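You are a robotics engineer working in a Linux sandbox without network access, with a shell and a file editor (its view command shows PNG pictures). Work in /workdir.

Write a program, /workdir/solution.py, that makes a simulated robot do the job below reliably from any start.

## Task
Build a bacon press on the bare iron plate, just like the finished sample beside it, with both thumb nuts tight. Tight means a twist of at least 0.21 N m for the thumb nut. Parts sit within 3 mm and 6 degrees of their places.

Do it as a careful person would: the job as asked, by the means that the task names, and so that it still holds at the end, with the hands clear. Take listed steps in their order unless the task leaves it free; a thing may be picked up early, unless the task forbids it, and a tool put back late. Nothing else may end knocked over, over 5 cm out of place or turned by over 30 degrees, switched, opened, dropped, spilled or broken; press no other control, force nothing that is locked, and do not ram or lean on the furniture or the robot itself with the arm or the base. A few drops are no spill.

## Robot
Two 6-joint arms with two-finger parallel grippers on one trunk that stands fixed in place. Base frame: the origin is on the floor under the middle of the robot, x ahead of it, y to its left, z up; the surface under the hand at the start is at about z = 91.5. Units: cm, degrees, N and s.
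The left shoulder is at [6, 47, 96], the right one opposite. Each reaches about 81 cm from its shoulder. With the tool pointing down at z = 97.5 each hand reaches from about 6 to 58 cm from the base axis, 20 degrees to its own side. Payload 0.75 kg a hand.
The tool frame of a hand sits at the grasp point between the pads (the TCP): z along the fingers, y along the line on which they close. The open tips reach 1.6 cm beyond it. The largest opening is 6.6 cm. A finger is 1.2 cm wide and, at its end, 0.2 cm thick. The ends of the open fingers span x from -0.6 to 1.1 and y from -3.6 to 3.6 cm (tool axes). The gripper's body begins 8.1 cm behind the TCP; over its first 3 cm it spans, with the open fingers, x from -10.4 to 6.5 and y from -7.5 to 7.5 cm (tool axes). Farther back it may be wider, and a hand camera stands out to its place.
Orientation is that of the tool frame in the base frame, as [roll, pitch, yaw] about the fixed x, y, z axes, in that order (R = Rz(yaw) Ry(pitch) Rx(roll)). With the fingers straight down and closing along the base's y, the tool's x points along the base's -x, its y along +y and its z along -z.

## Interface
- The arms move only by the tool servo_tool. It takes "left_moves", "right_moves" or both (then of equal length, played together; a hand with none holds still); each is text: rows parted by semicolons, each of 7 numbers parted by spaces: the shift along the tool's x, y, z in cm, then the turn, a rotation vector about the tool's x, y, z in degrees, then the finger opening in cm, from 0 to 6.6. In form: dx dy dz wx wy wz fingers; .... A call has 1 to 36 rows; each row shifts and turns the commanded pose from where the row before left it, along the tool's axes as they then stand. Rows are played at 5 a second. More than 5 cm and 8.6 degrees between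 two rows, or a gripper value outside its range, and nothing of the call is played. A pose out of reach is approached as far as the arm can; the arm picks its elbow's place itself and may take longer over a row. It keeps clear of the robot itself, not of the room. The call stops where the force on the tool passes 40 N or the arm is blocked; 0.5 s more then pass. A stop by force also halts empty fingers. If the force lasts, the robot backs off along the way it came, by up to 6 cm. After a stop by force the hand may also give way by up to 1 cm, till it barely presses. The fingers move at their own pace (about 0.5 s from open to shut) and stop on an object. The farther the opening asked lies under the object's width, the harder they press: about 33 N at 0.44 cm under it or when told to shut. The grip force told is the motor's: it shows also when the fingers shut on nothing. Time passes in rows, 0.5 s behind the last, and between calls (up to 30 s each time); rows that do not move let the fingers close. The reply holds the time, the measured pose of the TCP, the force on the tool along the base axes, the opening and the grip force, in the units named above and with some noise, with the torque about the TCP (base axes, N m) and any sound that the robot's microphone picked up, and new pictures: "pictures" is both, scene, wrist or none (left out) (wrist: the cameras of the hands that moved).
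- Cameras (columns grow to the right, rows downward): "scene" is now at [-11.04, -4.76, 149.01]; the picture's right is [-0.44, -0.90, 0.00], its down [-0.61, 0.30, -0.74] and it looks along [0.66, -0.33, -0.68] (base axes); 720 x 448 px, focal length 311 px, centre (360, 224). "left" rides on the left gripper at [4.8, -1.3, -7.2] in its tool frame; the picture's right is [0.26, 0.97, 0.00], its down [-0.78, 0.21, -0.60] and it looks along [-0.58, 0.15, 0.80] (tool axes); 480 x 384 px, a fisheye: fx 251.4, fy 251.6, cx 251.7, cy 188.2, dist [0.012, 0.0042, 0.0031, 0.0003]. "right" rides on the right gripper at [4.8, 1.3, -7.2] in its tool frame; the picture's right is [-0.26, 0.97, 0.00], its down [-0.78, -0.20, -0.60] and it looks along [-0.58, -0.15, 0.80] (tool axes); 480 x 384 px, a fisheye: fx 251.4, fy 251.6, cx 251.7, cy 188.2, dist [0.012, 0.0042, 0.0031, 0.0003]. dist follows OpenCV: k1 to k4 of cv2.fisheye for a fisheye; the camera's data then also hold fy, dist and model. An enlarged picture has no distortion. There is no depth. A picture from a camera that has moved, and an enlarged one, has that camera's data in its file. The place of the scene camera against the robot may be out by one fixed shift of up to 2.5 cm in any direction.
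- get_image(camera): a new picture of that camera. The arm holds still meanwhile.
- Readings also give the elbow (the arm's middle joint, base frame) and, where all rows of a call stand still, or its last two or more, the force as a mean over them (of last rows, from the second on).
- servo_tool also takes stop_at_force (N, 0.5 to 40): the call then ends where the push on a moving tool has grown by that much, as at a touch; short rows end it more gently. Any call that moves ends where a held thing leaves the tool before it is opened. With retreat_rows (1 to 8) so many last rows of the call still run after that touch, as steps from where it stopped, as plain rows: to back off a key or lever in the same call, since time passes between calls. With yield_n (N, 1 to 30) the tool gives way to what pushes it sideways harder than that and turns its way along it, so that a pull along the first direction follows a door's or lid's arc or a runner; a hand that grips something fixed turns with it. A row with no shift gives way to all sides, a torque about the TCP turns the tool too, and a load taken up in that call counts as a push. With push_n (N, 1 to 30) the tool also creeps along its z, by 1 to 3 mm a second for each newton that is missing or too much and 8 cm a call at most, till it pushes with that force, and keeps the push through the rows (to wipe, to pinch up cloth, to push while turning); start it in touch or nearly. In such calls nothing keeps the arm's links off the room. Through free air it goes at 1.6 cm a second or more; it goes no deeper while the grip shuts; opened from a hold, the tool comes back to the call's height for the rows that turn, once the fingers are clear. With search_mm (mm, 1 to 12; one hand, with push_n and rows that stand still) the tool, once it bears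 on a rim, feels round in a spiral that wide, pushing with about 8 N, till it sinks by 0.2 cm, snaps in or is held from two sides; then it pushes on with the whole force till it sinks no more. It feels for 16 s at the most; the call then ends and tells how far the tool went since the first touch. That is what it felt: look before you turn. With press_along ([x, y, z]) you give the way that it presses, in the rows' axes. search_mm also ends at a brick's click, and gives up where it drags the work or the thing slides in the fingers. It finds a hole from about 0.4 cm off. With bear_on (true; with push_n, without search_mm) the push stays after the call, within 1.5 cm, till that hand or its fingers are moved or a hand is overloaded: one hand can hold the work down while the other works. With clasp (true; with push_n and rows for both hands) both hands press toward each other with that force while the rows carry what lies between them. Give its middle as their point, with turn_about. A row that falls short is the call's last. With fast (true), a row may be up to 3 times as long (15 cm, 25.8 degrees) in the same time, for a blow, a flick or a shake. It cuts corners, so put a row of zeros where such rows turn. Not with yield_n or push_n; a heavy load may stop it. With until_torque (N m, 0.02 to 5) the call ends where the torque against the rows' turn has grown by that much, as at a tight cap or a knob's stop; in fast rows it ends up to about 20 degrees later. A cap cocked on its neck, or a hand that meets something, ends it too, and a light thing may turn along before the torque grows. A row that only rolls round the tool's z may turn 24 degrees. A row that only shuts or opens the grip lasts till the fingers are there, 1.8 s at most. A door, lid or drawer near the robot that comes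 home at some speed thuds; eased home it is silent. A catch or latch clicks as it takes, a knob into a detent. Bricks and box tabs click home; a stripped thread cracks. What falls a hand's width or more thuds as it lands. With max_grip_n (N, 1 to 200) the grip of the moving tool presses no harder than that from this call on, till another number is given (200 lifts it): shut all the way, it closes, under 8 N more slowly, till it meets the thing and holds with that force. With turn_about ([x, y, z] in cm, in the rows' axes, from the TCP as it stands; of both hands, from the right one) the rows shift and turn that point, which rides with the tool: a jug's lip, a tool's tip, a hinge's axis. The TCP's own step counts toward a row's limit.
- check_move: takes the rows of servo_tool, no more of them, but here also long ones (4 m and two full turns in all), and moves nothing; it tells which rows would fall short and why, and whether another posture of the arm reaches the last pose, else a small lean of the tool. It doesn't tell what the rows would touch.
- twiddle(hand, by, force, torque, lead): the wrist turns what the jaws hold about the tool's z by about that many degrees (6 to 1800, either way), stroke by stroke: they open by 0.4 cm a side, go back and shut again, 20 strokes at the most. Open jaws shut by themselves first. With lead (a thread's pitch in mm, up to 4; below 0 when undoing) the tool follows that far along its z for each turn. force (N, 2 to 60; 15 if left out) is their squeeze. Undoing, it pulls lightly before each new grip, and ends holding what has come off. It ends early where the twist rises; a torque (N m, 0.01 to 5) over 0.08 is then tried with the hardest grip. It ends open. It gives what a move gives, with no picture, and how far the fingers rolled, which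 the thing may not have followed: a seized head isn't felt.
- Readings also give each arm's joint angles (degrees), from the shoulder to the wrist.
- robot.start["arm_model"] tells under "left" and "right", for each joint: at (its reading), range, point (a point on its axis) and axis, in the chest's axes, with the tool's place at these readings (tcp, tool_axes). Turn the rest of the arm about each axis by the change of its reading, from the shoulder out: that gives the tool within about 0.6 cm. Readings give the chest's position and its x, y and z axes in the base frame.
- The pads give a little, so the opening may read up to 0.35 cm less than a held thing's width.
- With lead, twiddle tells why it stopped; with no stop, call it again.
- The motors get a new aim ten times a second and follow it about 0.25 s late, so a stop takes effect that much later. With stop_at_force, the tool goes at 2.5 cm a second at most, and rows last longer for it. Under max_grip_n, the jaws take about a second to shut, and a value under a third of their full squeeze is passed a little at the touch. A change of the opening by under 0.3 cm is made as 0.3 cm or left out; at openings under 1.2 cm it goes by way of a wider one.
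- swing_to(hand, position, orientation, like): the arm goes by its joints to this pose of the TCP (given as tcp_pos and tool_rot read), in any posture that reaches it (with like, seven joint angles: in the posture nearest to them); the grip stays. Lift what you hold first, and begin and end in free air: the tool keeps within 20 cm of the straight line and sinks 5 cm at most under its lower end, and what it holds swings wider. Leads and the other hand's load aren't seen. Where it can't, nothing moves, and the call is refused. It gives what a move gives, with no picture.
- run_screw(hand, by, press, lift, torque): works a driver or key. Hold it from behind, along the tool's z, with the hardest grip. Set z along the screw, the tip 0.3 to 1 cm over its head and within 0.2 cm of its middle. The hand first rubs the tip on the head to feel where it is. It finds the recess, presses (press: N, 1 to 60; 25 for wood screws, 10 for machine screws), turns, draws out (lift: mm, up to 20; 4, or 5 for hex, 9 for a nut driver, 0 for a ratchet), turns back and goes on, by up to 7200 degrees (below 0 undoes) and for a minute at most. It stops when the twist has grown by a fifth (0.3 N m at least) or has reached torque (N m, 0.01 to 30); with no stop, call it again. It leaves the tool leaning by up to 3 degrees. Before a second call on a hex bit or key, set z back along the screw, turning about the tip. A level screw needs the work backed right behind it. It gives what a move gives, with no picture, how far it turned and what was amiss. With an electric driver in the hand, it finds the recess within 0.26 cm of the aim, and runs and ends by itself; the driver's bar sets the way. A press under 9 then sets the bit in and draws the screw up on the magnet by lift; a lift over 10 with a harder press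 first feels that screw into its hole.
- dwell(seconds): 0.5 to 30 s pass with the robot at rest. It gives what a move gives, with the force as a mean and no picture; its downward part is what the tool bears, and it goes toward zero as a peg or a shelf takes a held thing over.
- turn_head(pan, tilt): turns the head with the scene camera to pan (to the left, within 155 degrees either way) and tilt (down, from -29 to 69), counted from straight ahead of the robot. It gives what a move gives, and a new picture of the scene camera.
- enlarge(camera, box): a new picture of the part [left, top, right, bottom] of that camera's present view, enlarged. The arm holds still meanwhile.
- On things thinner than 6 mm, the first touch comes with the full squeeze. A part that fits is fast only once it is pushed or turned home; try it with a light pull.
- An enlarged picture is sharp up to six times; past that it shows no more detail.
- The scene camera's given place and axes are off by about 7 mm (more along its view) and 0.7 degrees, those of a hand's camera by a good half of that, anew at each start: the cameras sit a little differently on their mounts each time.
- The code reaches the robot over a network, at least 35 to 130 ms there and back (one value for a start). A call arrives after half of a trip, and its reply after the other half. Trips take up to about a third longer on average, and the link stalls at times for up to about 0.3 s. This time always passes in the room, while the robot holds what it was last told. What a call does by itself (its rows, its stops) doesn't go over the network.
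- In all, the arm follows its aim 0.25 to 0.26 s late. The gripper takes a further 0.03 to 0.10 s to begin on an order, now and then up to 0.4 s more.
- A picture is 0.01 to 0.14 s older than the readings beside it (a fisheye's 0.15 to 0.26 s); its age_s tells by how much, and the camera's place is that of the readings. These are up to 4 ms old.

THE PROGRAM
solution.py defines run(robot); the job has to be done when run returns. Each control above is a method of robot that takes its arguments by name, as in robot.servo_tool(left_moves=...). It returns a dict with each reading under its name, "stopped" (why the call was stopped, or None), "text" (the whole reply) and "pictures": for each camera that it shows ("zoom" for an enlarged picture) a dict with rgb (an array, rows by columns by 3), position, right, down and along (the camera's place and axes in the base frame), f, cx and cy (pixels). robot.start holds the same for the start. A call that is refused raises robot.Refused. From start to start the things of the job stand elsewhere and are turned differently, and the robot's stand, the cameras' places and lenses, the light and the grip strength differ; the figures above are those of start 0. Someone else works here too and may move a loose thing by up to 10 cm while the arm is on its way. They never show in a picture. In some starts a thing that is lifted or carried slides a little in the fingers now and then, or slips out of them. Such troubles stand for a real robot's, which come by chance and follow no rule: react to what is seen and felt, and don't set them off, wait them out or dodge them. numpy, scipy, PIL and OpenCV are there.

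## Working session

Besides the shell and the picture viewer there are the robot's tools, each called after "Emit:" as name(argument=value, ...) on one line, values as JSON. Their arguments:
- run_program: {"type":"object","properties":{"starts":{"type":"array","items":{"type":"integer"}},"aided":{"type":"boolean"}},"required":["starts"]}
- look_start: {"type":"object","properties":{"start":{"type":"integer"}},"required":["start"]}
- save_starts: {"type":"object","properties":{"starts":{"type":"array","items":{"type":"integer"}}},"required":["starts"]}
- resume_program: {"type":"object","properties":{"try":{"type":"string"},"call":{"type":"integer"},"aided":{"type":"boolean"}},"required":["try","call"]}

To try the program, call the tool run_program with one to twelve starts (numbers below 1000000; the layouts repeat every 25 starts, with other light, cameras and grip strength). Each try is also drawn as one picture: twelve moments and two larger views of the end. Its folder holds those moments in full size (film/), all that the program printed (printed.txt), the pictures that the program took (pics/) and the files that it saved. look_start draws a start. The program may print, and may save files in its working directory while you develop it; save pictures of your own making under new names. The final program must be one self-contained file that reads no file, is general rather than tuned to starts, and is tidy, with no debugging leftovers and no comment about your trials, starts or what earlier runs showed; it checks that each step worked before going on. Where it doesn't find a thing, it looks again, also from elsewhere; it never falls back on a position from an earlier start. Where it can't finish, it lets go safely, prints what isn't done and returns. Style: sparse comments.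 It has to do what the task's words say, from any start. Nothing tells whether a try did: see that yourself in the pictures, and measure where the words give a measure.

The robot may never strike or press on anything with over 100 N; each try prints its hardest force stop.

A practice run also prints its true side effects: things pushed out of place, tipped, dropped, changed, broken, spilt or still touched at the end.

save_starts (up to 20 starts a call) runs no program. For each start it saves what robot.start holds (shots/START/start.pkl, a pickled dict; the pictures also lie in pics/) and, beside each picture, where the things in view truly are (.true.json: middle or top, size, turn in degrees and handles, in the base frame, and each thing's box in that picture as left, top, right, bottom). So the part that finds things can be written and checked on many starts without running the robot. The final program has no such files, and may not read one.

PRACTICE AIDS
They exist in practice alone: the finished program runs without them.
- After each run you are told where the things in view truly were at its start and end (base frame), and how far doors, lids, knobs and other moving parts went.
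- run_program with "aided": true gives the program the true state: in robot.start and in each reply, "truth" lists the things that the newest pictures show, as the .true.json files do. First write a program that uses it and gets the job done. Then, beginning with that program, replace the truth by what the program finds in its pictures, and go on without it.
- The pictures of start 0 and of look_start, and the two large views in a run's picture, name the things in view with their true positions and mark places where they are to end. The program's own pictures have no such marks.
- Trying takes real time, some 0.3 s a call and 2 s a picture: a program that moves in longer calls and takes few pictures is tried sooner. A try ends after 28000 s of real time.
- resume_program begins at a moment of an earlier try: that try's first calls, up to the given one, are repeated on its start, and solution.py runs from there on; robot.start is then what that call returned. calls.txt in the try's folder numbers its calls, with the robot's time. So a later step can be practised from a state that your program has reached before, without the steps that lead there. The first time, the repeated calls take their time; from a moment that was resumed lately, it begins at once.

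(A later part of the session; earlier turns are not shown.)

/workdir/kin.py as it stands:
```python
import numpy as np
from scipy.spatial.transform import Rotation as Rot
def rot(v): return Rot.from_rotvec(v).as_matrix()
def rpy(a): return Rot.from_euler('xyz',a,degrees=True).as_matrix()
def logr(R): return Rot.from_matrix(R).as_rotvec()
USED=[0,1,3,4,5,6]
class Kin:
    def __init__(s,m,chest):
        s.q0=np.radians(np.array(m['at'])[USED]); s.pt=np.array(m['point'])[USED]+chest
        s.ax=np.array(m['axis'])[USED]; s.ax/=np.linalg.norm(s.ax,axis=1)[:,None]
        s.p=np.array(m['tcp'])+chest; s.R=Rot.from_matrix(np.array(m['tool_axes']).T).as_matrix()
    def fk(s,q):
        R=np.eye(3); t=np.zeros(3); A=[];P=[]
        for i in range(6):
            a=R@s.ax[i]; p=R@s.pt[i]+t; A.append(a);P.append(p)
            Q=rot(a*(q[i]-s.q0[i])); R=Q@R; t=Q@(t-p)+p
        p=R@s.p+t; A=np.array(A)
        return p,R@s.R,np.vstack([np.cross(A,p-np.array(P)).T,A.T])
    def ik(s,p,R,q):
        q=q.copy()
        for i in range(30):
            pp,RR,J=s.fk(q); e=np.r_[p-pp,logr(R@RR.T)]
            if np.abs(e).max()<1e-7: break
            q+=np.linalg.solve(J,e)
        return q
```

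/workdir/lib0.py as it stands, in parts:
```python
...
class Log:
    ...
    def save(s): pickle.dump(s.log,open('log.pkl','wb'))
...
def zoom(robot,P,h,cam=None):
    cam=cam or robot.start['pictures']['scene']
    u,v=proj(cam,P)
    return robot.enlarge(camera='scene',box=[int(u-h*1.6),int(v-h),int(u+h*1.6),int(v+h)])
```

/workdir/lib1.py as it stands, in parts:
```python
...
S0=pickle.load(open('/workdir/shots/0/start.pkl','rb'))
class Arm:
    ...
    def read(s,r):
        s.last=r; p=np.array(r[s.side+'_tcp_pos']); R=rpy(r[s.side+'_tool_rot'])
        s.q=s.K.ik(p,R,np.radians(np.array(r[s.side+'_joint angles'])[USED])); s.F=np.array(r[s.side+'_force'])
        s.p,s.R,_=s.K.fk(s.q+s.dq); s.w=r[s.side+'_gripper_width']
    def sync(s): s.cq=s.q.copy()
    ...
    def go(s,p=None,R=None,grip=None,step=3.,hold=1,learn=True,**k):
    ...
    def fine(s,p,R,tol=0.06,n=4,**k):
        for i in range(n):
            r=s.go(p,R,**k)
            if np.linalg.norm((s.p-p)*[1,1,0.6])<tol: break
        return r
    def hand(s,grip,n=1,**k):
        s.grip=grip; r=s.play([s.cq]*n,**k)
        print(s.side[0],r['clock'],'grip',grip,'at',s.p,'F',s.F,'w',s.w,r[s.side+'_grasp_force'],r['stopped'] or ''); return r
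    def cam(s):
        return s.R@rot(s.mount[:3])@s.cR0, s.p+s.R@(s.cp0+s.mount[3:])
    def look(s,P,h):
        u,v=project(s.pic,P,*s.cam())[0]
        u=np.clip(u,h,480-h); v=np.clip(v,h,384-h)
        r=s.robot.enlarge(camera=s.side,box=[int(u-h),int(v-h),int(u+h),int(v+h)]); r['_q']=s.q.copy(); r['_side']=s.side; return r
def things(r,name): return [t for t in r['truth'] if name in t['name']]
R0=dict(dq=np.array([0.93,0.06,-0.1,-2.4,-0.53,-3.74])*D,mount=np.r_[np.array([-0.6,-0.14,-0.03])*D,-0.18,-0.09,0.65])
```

View /workdir/pics/m.png

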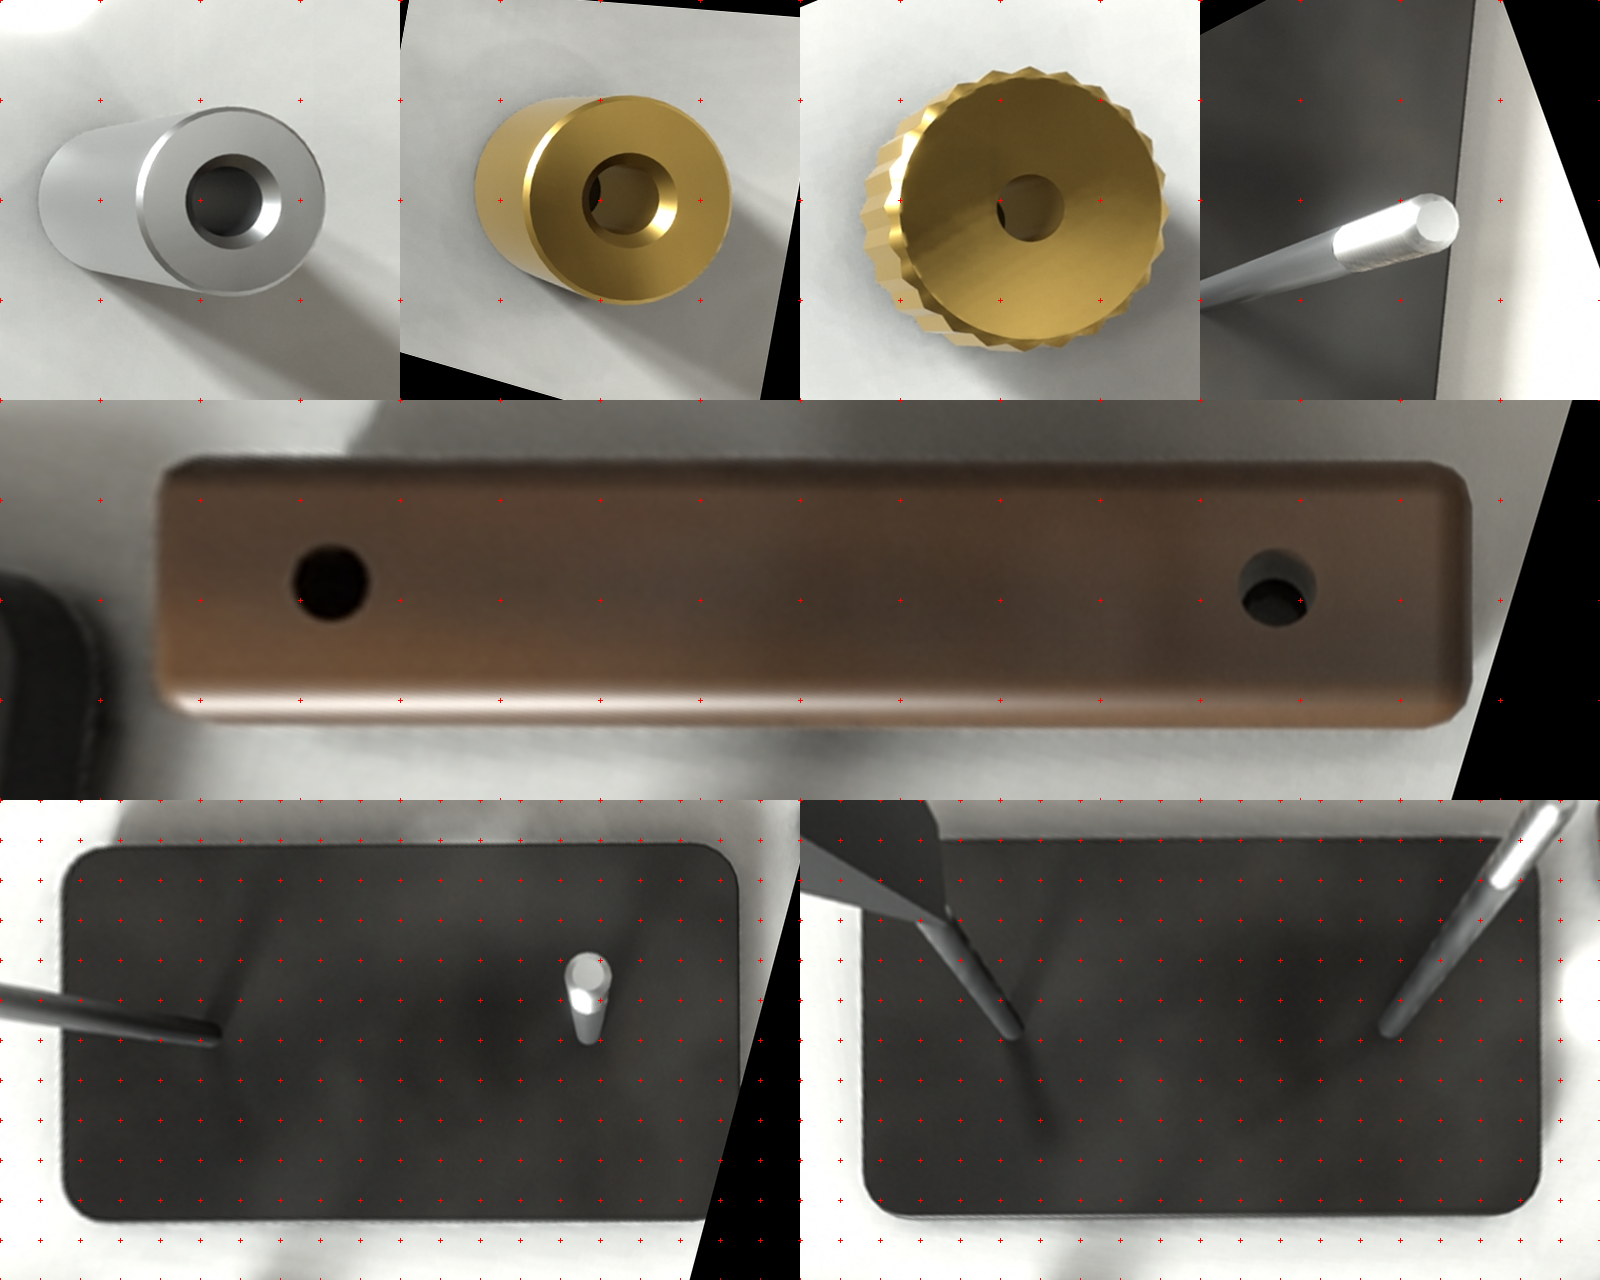

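```bash
mkdir -p /workdir/src; cd /workdir; cat > src/a_geom.py <<'E'
"""Builds the bacon press with a self-calibrating two-arm robot. Units: cm and radians."""
import cv2
import numpy as np
from scipy.spatial.transform import Rotation

DEG = np.pi / 180
TABLE = 91.5
UP = np.array([0.0, 0.0, 1.0])


class Setback(Exception):
    """A step went wrong and may be tried again."""


class Hopeless(Exception):
    """The job cannot be finished."""


# ---------------------------------------------------------------- geometry

def rot(v):
    return cv2.Rodrigues(np.asarray(v, float))[0]


def unrot(R):
    w = np.array([R[2, 1] - R[1, 2], R[0, 2] - R[2, 0], R[1, 0] - R[0, 1]]) / 2
    s, c = np.linalg.norm(w), (np.trace(R) - 1) / 2
    if c < -0.9:
        return Rotation.from_matrix(R).as_rotvec()
    return w if s < 1e-9 else w * np.arctan2(s, c) / s


def pose(p=(0, 0, 0), R=None):
    T = np.eye(4)
    T[:3, 3] = p
    if R is not None:
        T[:3, :3] = R
    return T


def inv(T):
    return pose(-T[:3, :3].T @ T[:3, 3], T[:3, :3].T)


def step(twist):
    return pose(twist[:3], rot(twist[3:]))


def between(A, B):
    """The twist, in A's axes, that leads from pose A to pose B."""
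    D = inv(A) @ B
    return np.r_[D[:3, 3], unrot(D[:3, :3])]


def apply(T, X):
    return np.asarray(X) @ T[:3, :3].T + T[:3, 3]


def flat(xy, yaw=0.0, z=TABLE):
    return pose((xy[0], xy[1], z), rot(UP * yaw))


def shifted(T, d):
    return pose(T[:3, 3] + d, T[:3, :3])


def yaw_of(T):
    return np.arctan2(T[1, 0], T[0, 0])


def heading(v):
    return np.arctan2(v[1], v[0])


def unit(a):
    return np.array([np.cos(a), np.sin(a)])


def wrap(a, period=2 * np.pi):
    return (a + period / 2) % period - period / 2


def facing(yaw, lean=0.0):
    """Tool axes: fingers down, the hand camera looking along yaw, fingers leaning that way."""
    return rot(UP * yaw) @ rot([0, -lean, 0]) @ np.diag([-1.0, 1.0, -1.0])


# ---------------------------------------------------------------- shapes

def ring(r, z, x=0.0, n=32):
    a = np.linspace(0, 2 * np.pi, n + 1)
    return np.c_[x + r * np.cos(a), r * np.sin(a), np.full(n + 1, z)]


def outline(length, width, z, r=0.0):
    points = []
    for k, (sx, sy) in enumerate(((1, 1), (-1, 1), (-1, -1), (1, -1))):
        for a in np.linspace(0, np.pi / 2, 6 if r else 1) + k * np.pi / 2:
            points.append([sx * (length / 2 - r) + r * np.cos(a), sy * (width / 2 - r) + r * np.sin(a), z])
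    return np.array(points + points[:1])


class Shape:
    """Convex solids that give silhouettes, and lines drawn on the upper side."""

    def __init__(self, size, solids, lines=(), is_round=False):
        self.length, self.width, self.height = size
        self.solids = [np.vstack(s) for s in solids]
        self.lines = list(lines)
        self.round = is_round


STUD_X, STUD_TOP, SLAB = 4.75, 10.9, 1.2


def bar(width, height, edge=0.0):
    holes = [ring(0.39, height, x) for x in (-STUD_X, STUD_X)]
    if not edge:
        top = outline(13.5, width, height)
        return Shape((13.5, width, height), [[outline(13.5, width, 0), top]], holes + [top])
    layers = []
    for a in np.linspace(0, np.pi / 2, 5):
        cut, drop = edge * (1 - np.cos(a)), edge * (1 - np.sin(a))
        layers += [outline(13.5 - 2 * cut, width - 2 * cut, z, edge - cut + 0.01) for z in (drop, height - drop)]
    return Shape((13.5, width, height), [layers], holes)


def sleeve(r, height):
    layers = [ring(r - 0.05, 0), ring(r, 0.05), ring(r, height - 0.05), ring(r - 0.05, height)]
    lines = [ring(0.48, height), ring(0.38, height - 0.1), ring(r - 0.05, height)]
    return Shape((2 * r, 2 * r, height), [layers], lines, True)


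def plate(bare_from=SLAB):
    """The iron plate, with the studs showing above the given height."""
    slab = [outline(17, 9.5, 0, 1.2), outline(17, 9.5, SLAB - 0.1, 1.2), outline(16.8, 9.3, SLAB, 1.1)]
    studs = [[ring(0.3, bare_from, x, 16), ring(0.31, STUD_TOP - 0.12, x, 16), ring(0.2, STUD_TOP, x, 16)]
             for x in (-STUD_X, STUD_X) if bare_from < STUD_TOP - 0.5]
    return Shape((17, 9.5, SLAB), [slab] + studs)


SHAPES = {
    'plate': plate(), 'weight': bar(5.2, 1.2), 'shield': bar(3.6, 1.0), 'grip': bar(2.8, 2.0, 0.5),
    'spacer': sleeve(0.95, 3.4), 'ferrule': sleeve(1.05, 1.6),
    'nut': Shape((2.8, 2.8, 1.5), [[ring(1.35, 0.5), ring(1.35, 1.42), ring(1.3, 1.5)]],
                 [ring(0.34, 1.5), ring(1.3, 1.5)], True),
}
E
cat > src/b_vision.py <<'E'


# ---------------------------------------------------------------- pictures

class View:
    """A picture, with the edges in it and the state of its camera when it was taken."""

    def __init__(self, picture, eye, q=None, opening=None):
        self.eye, self.q, self.opening = eye, q, opening
        self.rgb = picture['rgb']
        self.f, self.centre = picture['f'], np.array([picture['cx'], picture['cy']]) - 0.5
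        self.dist = picture.get('dist')
        self.size = np.array(self.rgb.shape[1::-1])
        self.tone = cv2.GaussianBlur(16 * np.sqrt(self.rgb.astype(np.float32) + 8), (0, 0), 0.7)
        self.maps = {}

    def pixels(self, X):
        if self.dist is None:
            return self.centre + self.f * X[..., :2] / np.maximum(X[..., 2:], 0.3)
        r = np.linalg.norm(X[..., :2], axis=-1, keepdims=True) + 1e-9
        a = np.arctan2(r, X[..., 2:])
        return self.centre + self.f * X[..., :2] / r * a * np.polyval(np.r_[self.dist[::-1], 1], a * a)

    def rays(self, U):
        return np.c_[(np.atleast_2d(U) - self.centre) / self.f, np.ones(len(np.atleast_2d(U)))]

    def inside(self, U, margin=3):
        return np.all((U > margin) & (U < self.size - 1 - margin), axis=-1)

    def sample(self, image, U):
        U = U.astype(np.float32)
        return cv2.remap(image, U[..., 0], U[..., 1], cv2.INTER_LINEAR, borderMode=cv2.BORDER_REPLICATE)

    def edge_maps(self, spread):
        """Edge strength in 8 directions, widened to the given number of pixels."""
        if spread not in self.maps:
            gx, gy = (cv2.Sobel(self.tone, -1, *d, scale=1 / 8) for d in ((1, 0), (0, 1)))
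            g = np.sqrt((gx ** 2 + gy ** 2).mean(2))
            sharp = np.maximum(g - 0.7 * cv2.GaussianBlur(g, (0, 0), 3), 0)
            angle = np.arctan2(2 * (gx * gy).sum(2), (gx ** 2 - gy ** 2).sum(2)) / 2
            maps = [sharp / (sharp + 1.5) * np.cos(angle - k * np.pi / 8) ** 8 for k in range(8)]
            maps = [cv2.dilate(m.astype(np.float32), np.ones((spread, spread))) for m in maps]
            self.maps[spread] = np.array([cv2.GaussianBlur(m, (0, 0), 0.3 * spread + 0.3) for m in maps])
        return self.maps[spread]

    def cover(self, solids, grow=3):
        """Mask of what convex solids (in camera axes) hide."""
        mask = np.zeros(self.rgb.shape[:2], np.uint8)
        for X in solids:
            X = X[X[:, 2] > 0.3]
            if len(X) > 2:
                hull = cv2.convexHull(np.clip(self.pixels(X), -2e4, 2e4).astype(np.int32))
                cv2.fillConvexPoly(mask, hull, 1)
        return cv2.dilate(mask, np.ones((2 * grow + 1,) * 2)) > 0


def silhouette(solid, T):
    X = apply(T, solid)
    d = X.mean(0) / np.linalg.norm(X.mean(0))
    a = np.cross(d, [0, 1, 0])
    plane = np.c_[X @ a, X @ np.cross(d, a)] / np.maximum(X @ d, 0.1)[:, None]
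    order = cv2.convexHull((plane * 1000).astype(np.float32), returnPoints=False).ravel()
    return solid[np.r_[order, order[0]]]


def contour(view, shape, T, hidden=None, count=240):
    """Points on the edges that the view should show, with their pixels, normals and motion per twist."""
    lines = [silhouette(s, T) for s in shape.solids]
    if inv(T)[2, 3] > shape.height or not shape.solids:
        lines += shape.lines
    A, B = np.vstack([c[:-1] for c in lines]), np.vstack([c[1:] for c in lines])
    ends = [np.clip(view.pixels(apply(T, X)), -view.size, 2 * view.size) for X in (A, B)]
    run = np.r_[0, np.cumsum(np.linalg.norm(ends[1] - ends[0], axis=1) + 1e-9)]
    gap = max(2.0, run[-1] / count)
    at = np.arange(gap / 2, run[-1], gap)
    i = np.searchsorted(run, at) - 1
    along = B[i] - A[i]
    X = A[i] + along * ((at - run[i]) / (run[i + 1] - run[i]))[:, None]
    U = view.pixels(apply(T, X))
    t = view.pixels(apply(T, X + 0.01 * along)) - U
    N = np.c_[t[:, 1], -t[:, 0]] / (np.linalg.norm(t, axis=1, keepdims=True) + 1e-12)
    ok = view.inside(U) & (apply(T, X)[:, 2] > 1)
    if hidden is not None:
        ok[ok] = ~hidden[U[ok, 1].astype(int), U[ok, 0].astype(int)]
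    X, U, N = X[ok], U[ok], N[ok]
    J = np.stack([view.pixels(apply(T @ step(e), X)) - U for e in 1e-4 * np.eye(6)], -1) / 1e-4
    return U, N, J, ok.mean() if len(ok) else 0.0


def root(cov):
    value, vector = np.linalg.eigh(cov)
    return vector * np.sqrt(np.maximum(value, 0))


def rough_match(view, U, N, J, L):
    """Grid search along the three most uncertain ways in which the contour can move."""
    _, size, ways = np.linalg.svd(np.einsum('ni,nij->nj', N, J) @ L / np.sqrt(len(U) / 2), full_matrices=False)
    size, ways = size[:3], ways[:3]
    if size[0] < 1.2:
        return np.zeros(6), 2.0
    spread = 3
    while np.prod(2 * np.ceil(3 * size / spread) + 1) > 15000:
        spread += 2
    axes = [np.arange(-int(3 * s / spread + 0.5), int(3 * s / spread + 0.5) + 1) * spread / max(s, 1e-6) for s in size]
    Z = np.stack(np.meshgrid(*axes), -1).reshape(-1, 3)
    Z = Z[(Z ** 2).sum(1) < 11]
    some = slice(None, None, max(1, len(U) // 110))
    V = U[some] + np.einsum('nij,kj->kni', J[some] @ L @ ways.T, Z)
    V = np.clip(V + 0.5, 0, view.size - 1).astype(int)
    bins = np.round(np.arctan2(N[some, 1], N[some, 0]) / (np.pi / 8)).astype(int) % 8
    score = view.edge_maps(spread)[bins, V[..., 1], V[..., 0]].mean(1) - 0.004 * (Z ** 2).sum(1)
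    return L @ ways.T @ Z[score.argmax()], float(spread)


def edge_peaks(view, U, N, reach):
    """Offsets and strengths of the edges that cross each normal."""
    offsets = np.arange(-reach - 1, reach + 1.1, 0.5)
    line = U[:, None] + offsets[:, None] * N[:, None]
    side = np.c_[-N[:, 1], N[:, 0]][:, None]
    left, middle, right = (view.sample(view.tone, line + k * side) for k in (-1.0, 0.0, 1.0))
    tone = (left + middle + right) / 3
    g = np.sqrt(((tone[:, 2:] - tone[:, :-2]) ** 2).mean(2))
    across = np.sqrt(((right - left)[:, 2:-2] ** 2).mean(2)) / 2
    a, b, c = g[:, :-2], g[:, 1:-1], g[:, 2:]
    peak = (b > a) & (b >= c) & (across < 0.6 * b + 0.3)
    place = offsets[2:-2] + 0.25 * (a - c) / np.minimum(a - 2 * b + c, -1e-6)
    b = np.maximum(b - 0.8, 0)
    return np.where(peak, place, 0), np.where(peak, b / (b + 3), 0)


class Sighting:
    """A shape fitted to a view: its pose T there, and the evidence as a quadratic (H, g) about T."""

    def __init__(self, view, shape, T0, cov, hidden=None):
        self.T, self.score, self.seen = T0, 0.0, 0.0
        self.H, self.g = np.zeros((6, 6)), np.zeros(6)
        L = root(cov)
        U, N, J, _ = contour(view, shape, T0, hidden)
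        if len(U) < 20:
            return
        twist, width = rough_match(view, U, N, J, L)
        for width in (1.5 * width, max(0.6 * width, 1.5), 1.0):
            T = T0 @ step(twist)
            U, N, J, self.seen = contour(view, shape, T, hidden)
            if len(U) < 20:
                return
            place, strength = edge_peaks(view, U, N, np.ceil(2.5 * width))
            A, move, n = np.einsum('ni,nij->nj', N, J), np.zeros(6), np.arange(len(U))
            for w in width * np.array([1.0, 0.85, 0.7, 0.6]):
                fit = strength * np.exp(-0.5 * ((place - (A @ move)[:, None]) / w) ** 2)
                best = fit.argmax(1)
                weight = fit[n, best] * min(1.0, 60 / len(U)) / (0.7 * w) ** 2
                H, g = A.T @ (A * weight[:, None]), A.T @ (weight * place[n, best])
                z = np.linalg.solve(np.eye(6) + L.T @ H @ L, L.T @ (g + H @ twist))
                move = L @ z - twist
            twist = twist + move
        self.T, self.H, self.g = T0 @ step(twist), H, g - H @ move
        self.score = float((strength * np.exp(-0.5 * (place - (A @ move)[:, None]) ** 2)).max(1).mean())
        self.points = U + N * (A @ move)[:, None], fit[n, best]
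E
cat > dev.py <<'E'
import pickle,glob,sys,time
def build():
    return ''.join(open(f).read() for f in sorted(glob.glob('/workdir/src/*.py')))
exec(compile(build(),'built','exec'))
np.set_printoptions(precision=3,suppress=True,linewidth=220)
def draw(view,sightings,scale=1):
    im=cv2.resize(view.rgb,None,fx=scale,fy=scale,interpolation=cv2.INTER_CUBIC)
    for s in sightings:
        if hasattr(s,'points'):
            for u,w in zip(*s.points): cv2.circle(im,tuple(np.round((u+.5)*scale*8-4).astype(int)),7,(0,255,0) if w>0.25 else (255,0,0),-1,cv2.LINE_AA,3)
    return im
def sheet(ims,cols,name='/workdir/pics/m.png'):
    h=max(i.shape[0] for i in ims); w=max(i.shape[1] for i in ims)
    ims=[cv2.copyMakeBorder(i,0,h-i.shape[0],0,w-i.shape[1],0) for i in ims]
    while len(ims)%cols: ims.append(np.zeros((h,w,3),np.uint8))
    cv2.imwrite(name,np.vstack([np.hstack(ims[i:i+cols]) for i in range(0,len(ims),cols)])[...,::-1])
E
cat > t1.py <<'E'
from dev import *
import lib1
L=pickle.load(open('runs/007_start0/log.pkl','rb'))
Z=[r for n,k,r in L if n=='enlarge']
class Rb: start=lib1.S0
A=lib1.Arm(Rb,'right',**lib1.R0)
ims=[]
for i,kind,c,y in [(0,'spacer',(40,-38.7),0),(5,'ferrule',(51.5,-44.5),0),(7,'nut',(33.6,-24.9),0),(6,'grip',(47.5,-32.3),-88),(8,'plate',(43.5,-14.9),-96),(9,'plate',(43.5,-14.9),-96),(10,'plate',(43.5,-14.9),-96)]:
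    r=Z[i]; A.p,A.R,_=A.K.fk(r['_q']+A.dq); R,cc=A.cam(); C=pose(cc,R)
    v=View(r['pictures']['zoom'],'right'); W=flat(c,y*DEG); t=time.time()
    s=Sighting(v,SHAPES[kind],inv(C)@W,np.diag(np.array([.5,.5,.2,.015,.015,.02])**2))
    d=between(W,C@s.T); print(kind,W[:3,:3]@d[:3],d[3:]/DEG,s.score,s.seen,time.time()-t); ims.append(draw(v,[s]))
sheet(ims,4)
E
python3 t1.py
```

```text
spacer [0.3  0.01 0.06] [ 0.23  0.21 -0.02] 0.6211149289596268 1.0 0.14842891693115234
ferrule [0.27 0.01 0.05] [0.31 0.25 0.29] 0.5668020973926718 1.0 0.14251422882080078
nut [ 0.24 -0.09  0.13] [0.09 0.41 0.17] 0.5318952543677498 1.0 0.1311945915222168
grip [ 0.12 -0.05 -0.03] [-0.16  0.79 -0.03] 0.7116884232237531 1.0 0.14263057708740234
plate [ 0.4  -0.04  0.06] [-0.08  0.19  0.54] 0.7022332167421188 1.0 0.1233365535736084
plate [0.24 0.03 0.17] [-0.    0.18  0.35] 0.7126180669151181 0.2625 0.1316070556640625
plate [0.18 0.01 0.03] [-0.13 -0.12  0.25] 0.7803602523150411 0.9208333333333333 0.12838530540466309
```

View /workdir/pics/m.png

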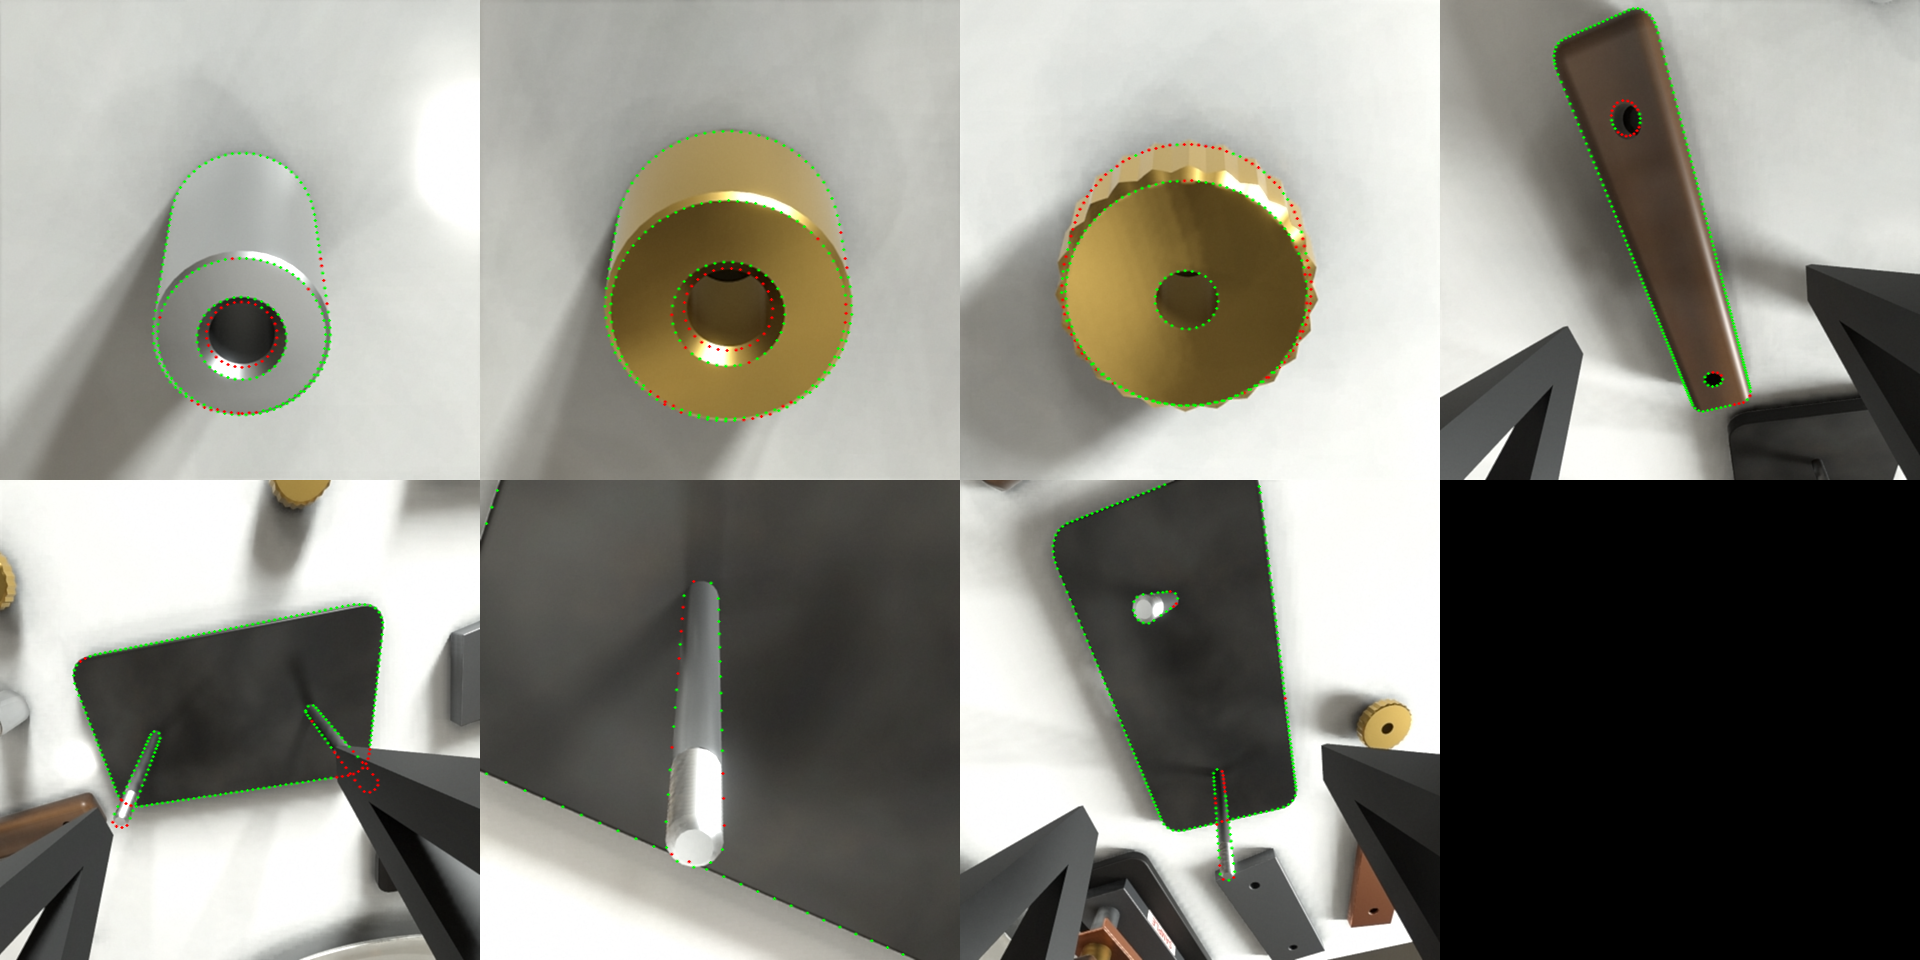

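```bash
cd /workdir; cat > lib2.py <<'E'
from dev import *
from lib1 import Arm as Arm1, Log, R0, zoom, things, S0, down
np.set_printoptions(precision=2,suppress=True,linewidth=220)
def see(A,kind,W,h,sig=(.4,.4,.1,.005,.005,.02),shape=None,at=None):
    r=A.look(W[:3,3]+[0,0,1] if at is None else at,h); R,c=A.cam(); C=pose(c,R); v=View(r['pictures']['zoom'],A.side)
    s=Sighting(v,shape or SHAPES[kind],inv(C)@W,np.diag(np.array(sig)**2)); W2=C@s.T
    print('see',kind,W2[:3,3],between(W,W2)[3:]/DEG,'score %.2f'%s.score); 
    cv2.imwrite('see%03d.png'%len(A.robot.log),draw(v,[s])[...,::-1]); tr(r,kind); return W2
def tr(r,*names):
    for n in names: print('   truth',[(t['name'],t['centre'],t['yaw'],t['tilt']) for t in things(r,n)])
def pick(A,kind,xy,yaw,tip,h=50,opening=4.5,lean=0,oy=0):
    R=facing(yaw,lean); W=flat(xy,oy); off=lambda W,z:W[:3,3]+[0,0,z]-R@[0.25,0,1.6]
    A.go(np.r_[A.p[:2],max(A.p[2],106)]); A.go(np.r_[off(W,0)[:2],106],R,grip=opening); A.go(off(W,SHAPES[kind].height+1.5),R)
    W=see(A,kind,W,h); W=flat(W[:3,3],yaw_of(W))
    if not SHAPES[kind].round: R=facing(yaw+wrap(yaw_of(W)-yaw,np.pi),lean)
    A.go(off(W,tip+.3),R,step=1.5); A.fine(off(W,tip),R,tol=0.12,n=2); G=inv(pose(A.p,A.R))@W; A.hand(0); 
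    G[1,3]=0
    A.go(A.p+[0,0,3]); W=see(A,kind,pose(A.p,A.R)@G,h,sig=(.15,.15,.15,.02,.02,.02))
    G2=inv(pose(A.p,A.R))@W; print('in hand',G[:3,3],G2[:3,3],between(G,G2)[3:]/DEG)
    return G2
E
cat > solution.py <<'E'
import sys; sys.path.insert(0,'/workdir')
from lib2 import *
def run(robot):
    robot=Log(robot); A=Arm1(robot,'right',**R0)
    try:
        G=pick(A,'nut',(33.85,-24.9),35*DEG,0.35)
        P=flat((43.75,-14.9),-96*DEG); R=facing(35*DEG)
        def over(G,x,z,d=(0,0,0)):
            return apply(P,[x,0,z])+d-R@G[:3,3]
        A.go(np.r_[A.p[:2],106]); A.go(over(G,4.75,12.5),R); P=see(A,'plate',P,130,at=apply(P,[2,0,3])); A.look(apply(P,[4.75,0,12]),55); zoom(robot,apply(P,[4.75,0,12]),35)
        A.fine(over(G,4.75,11.2),R); zoom(robot,apply(P,[4.75,0,12]),35)
        for z in (10.9,10.6,10.3,10.0): A.go(over(G,4.75,z),R,learn=False)
        tr(zoom(robot,apply(P,[4.75,0,12]),35),'nut','plate')
        r=robot.twiddle(hand='right',by=720,lead=1.0); print(r['text'],r['_t']); A.read(r); A.sync()
        tr(zoom(robot,apply(P,[4.75,0,12]),35),'nut','plate'); A.look(apply(P,[4.75,0,12]),55)
        r=robot.twiddle(hand='right',by=720,lead=1.0,torque=0.3); print(r['text'],r['_t']); A.read(r); A.sync()
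        tr(zoom(robot,apply(P,[4.75,0,12]),35),'nut','plate')
        A.grip=4.5; A.go(A.p+[0,0,4])
        G=pick(A,'spacer',(39.65,-27.7),35*DEG,1.9)
        A.go(np.r_[A.p[:2],108]); A.go(over(G,-4.75,12.5),R); P=see(A,'plate',P,130,at=apply(P,[-2,0,3])); A.look(apply(P,[-4.75,0,13]),55); zoom(robot,apply(P,[-4.75,0,12]),35)
        d=np.array([0.15,-0.13,0]); A.fine(over(G,-4.75,11.2,d),R); zoom(robot,apply(P,[-4.75,0,12]),35)
        for z in (10.9,10.6,10.3,10.0,9.7,9.2): A.go(over(G,-4.75,z,d),R,learn=False)
        tr(zoom(robot,apply(P,[-4.75,0,12]),35),'spacer','plate')
        for z in (8,6,4): A.go(over(G,-4.75,z),R,step=0.7,stop_at_force=25)
        A.hand(4); tr(zoom(robot,apply(P,[-4.75,0,6]),35),'spacer','plate'); A.go(A.p+[0,0,9])
    finally: robot.save()
E
```

```text
(no output)
```

Emit:
run_program(starts=[0], aided=true)

```text
start 0: the program crashed; ended at 40 s after 45 calls; force stops 0; side effects: bp spacer1 is still touched; picture: runs/008_start0/film.png
truly, at the start (base frame, cm): bacon press plate middle [43.5, -14.9, 96.9], turned -96.0 degrees; press weight middle [44.0, 5.0, 92.1], turned -83.0 degrees; copper heat shield middle [34.7, 2.7, 92.0], turned -102.0 degrees; walnut grip middle [47.5, -32.3, 92.5], turned -88.0 degrees; steel spacer middle [40.0, -38.7, 93.2], turned 83.0 degrees; brass ferrule middle [51.5, -44.5, 92.3], turned -129.0 degrees; steel spacer middle [39.4, -27.7, 93.2], turned -180.0 degrees; brass ferrule middle [59.8, -34.3, 92.3], turned 13.0 degrees; thumb nut middle [33.8, -9.4, 92.2], turned -110.0 degrees; thumb nut middle [33.6, -24.9, 92.2], turned -91.0 degrees
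truly, at the end (base frame, cm): bacon press plate middle [43.5, -14.9, 96.9], turned -96.0 degrees; press weight middle [44.0, 5.0, 92.1], turned -83.0 degrees; copper heat shield middle [34.7, 2.7, 92.0], turned -102.0 degrees; walnut grip middle [47.5, -32.3, 92.5], turned -88.0 degrees; steel spacer middle [40.0, -38.7, 93.2], turned 83.0 degrees; brass ferrule middle [51.5, -44.5, 92.3], turned -129.0 degrees; steel spacer middle [43.2, -11.0, 104.6], turned -179.0 degrees; brass ferrule middle [59.8, -34.3, 92.3], turned 13.0 degrees; thumb nut middle [33.8, -9.4, 92.2], turned -110.0 degrees; thumb nut middle [33.1, -33.7, 92.2], turned -106.0 degrees; finished sample press middle [56.5, 2.5, 97.1], turned -90.0 degrees; serving platter middle [78.0, -6.0, 92.9], turned -90.0 degrees
.08  0.08 -0.08 -0.2  -0.03  0.08] sg [ 1.  1.  1.  1. -1.  1.] F [1.6 0.7 5.7] w 4.51 0.0  1.7
r 33.0 to [ 39.87 -27.6   95.  ] err [ 0.06 -0.08  0.03] [-0.19 -0.03 -0.08] qe [-0.05  0.05 -0.14 -0.19  0.15  0.09] sg [ 1.    1.    1.    1.   -1.    0.46] F [ 2.3 -0.5  6.1] w 4.51 0.1  1.2
r 33.9 grip 0 at [ 39.9  -27.6   94.96] F [3.7 1.6 8.9] w 1.78 33.3 
r 34.9 to [ 39.9  -27.6   97.96] err [ 0.08 -0.03  0.01] [0.02 0.03 0.18] qe [-0.11  0.11 -0.16  0.03  0.07 -0.3 ] sg [ 0.6  -1.   -1.    0.2   1.   -0.12] F [-1.2  0.6 -8.7] w 1.78 33.0  2.5
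see spacer [ 39.74 -27.74  94.59] [-0.04  0.09  0.46] score 0.58
   truth [('steel spacer', [40.0, -38.7, 93.2], 83.0, 0), ('steel spacer', [39.5, -27.7, 96.2], -179.0, 0)]
in hand [0.25 0.   3.53] [0.26 0.04 3.38] [-0.04  0.09  0.46]
r 36.8 to [ 39.98 -27.63 108.  ] err [ 0.02 -0.05 -0.12] [ 0.08 -0.05 -0.07] qe [-0.09 -0.09  0.35  0.05 -0.34 -0.02] sg [ 0.13  1.   -1.   -0.    1.    0.13] F [-10.9  -7.   -8.3] w 1.78 33.0  3.7
r 39.0 to [ 44.55 -10.   107.48] err [-0.88 -1.02 -1.01] [-0.27  0.08  0.38] qe [   -0.08 -2168.23  4336.83    -0.16 -2168.36    -0.53] sg [ 1.    1.   -1.   -0.01  1.    1.  ] F [-13.4 -13.6  -8.3] w 1.78 33.1  5.5
see plate [ 43.78 -14.93  91.57] [-0.2  -0.34  0.02] score 0.67
   truth [('bacon press plate', [43.5, -14.9, 96.9], -96.0, 0)]
Traceback (most recent call last):
  File "solution.py", line 21, in run
    d=np.array([0.15,-0.13,0]); A.fine(over(G,-4.75,11.2,d),R); zoom(robot,apply(P,[-4.75,0,12]),35)
                                ~~~~~~^^^^^^^^^^^^^^^^^^^^^^^^
  File "/workdir/lib1.py", line 54, in fine
    r=s.go(p,R,**k)
  File "/workdir/lib1.py", line 46, in go
    r=s.play(Q+[Q[-1]]*hold,**k)
  File "/workdir/lib1.py", line 33, in play
    r=s.robot.servo_tool(**{s.side+'_moves':';'.join(' '.join('%.4f'%v for v in x) for x in rows)},**k)
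  File "/workdir/lib0.py", line 11, in f
    t=time.time(); r=getattr(s.r,n)(**k); r['_t']=time.time()-t; s.log.append((n,k,r)); return r
                     ~~~~~~~~~~~~~~^^^^^
Refused: row 1 steps farther than a row can; nothing moved
```

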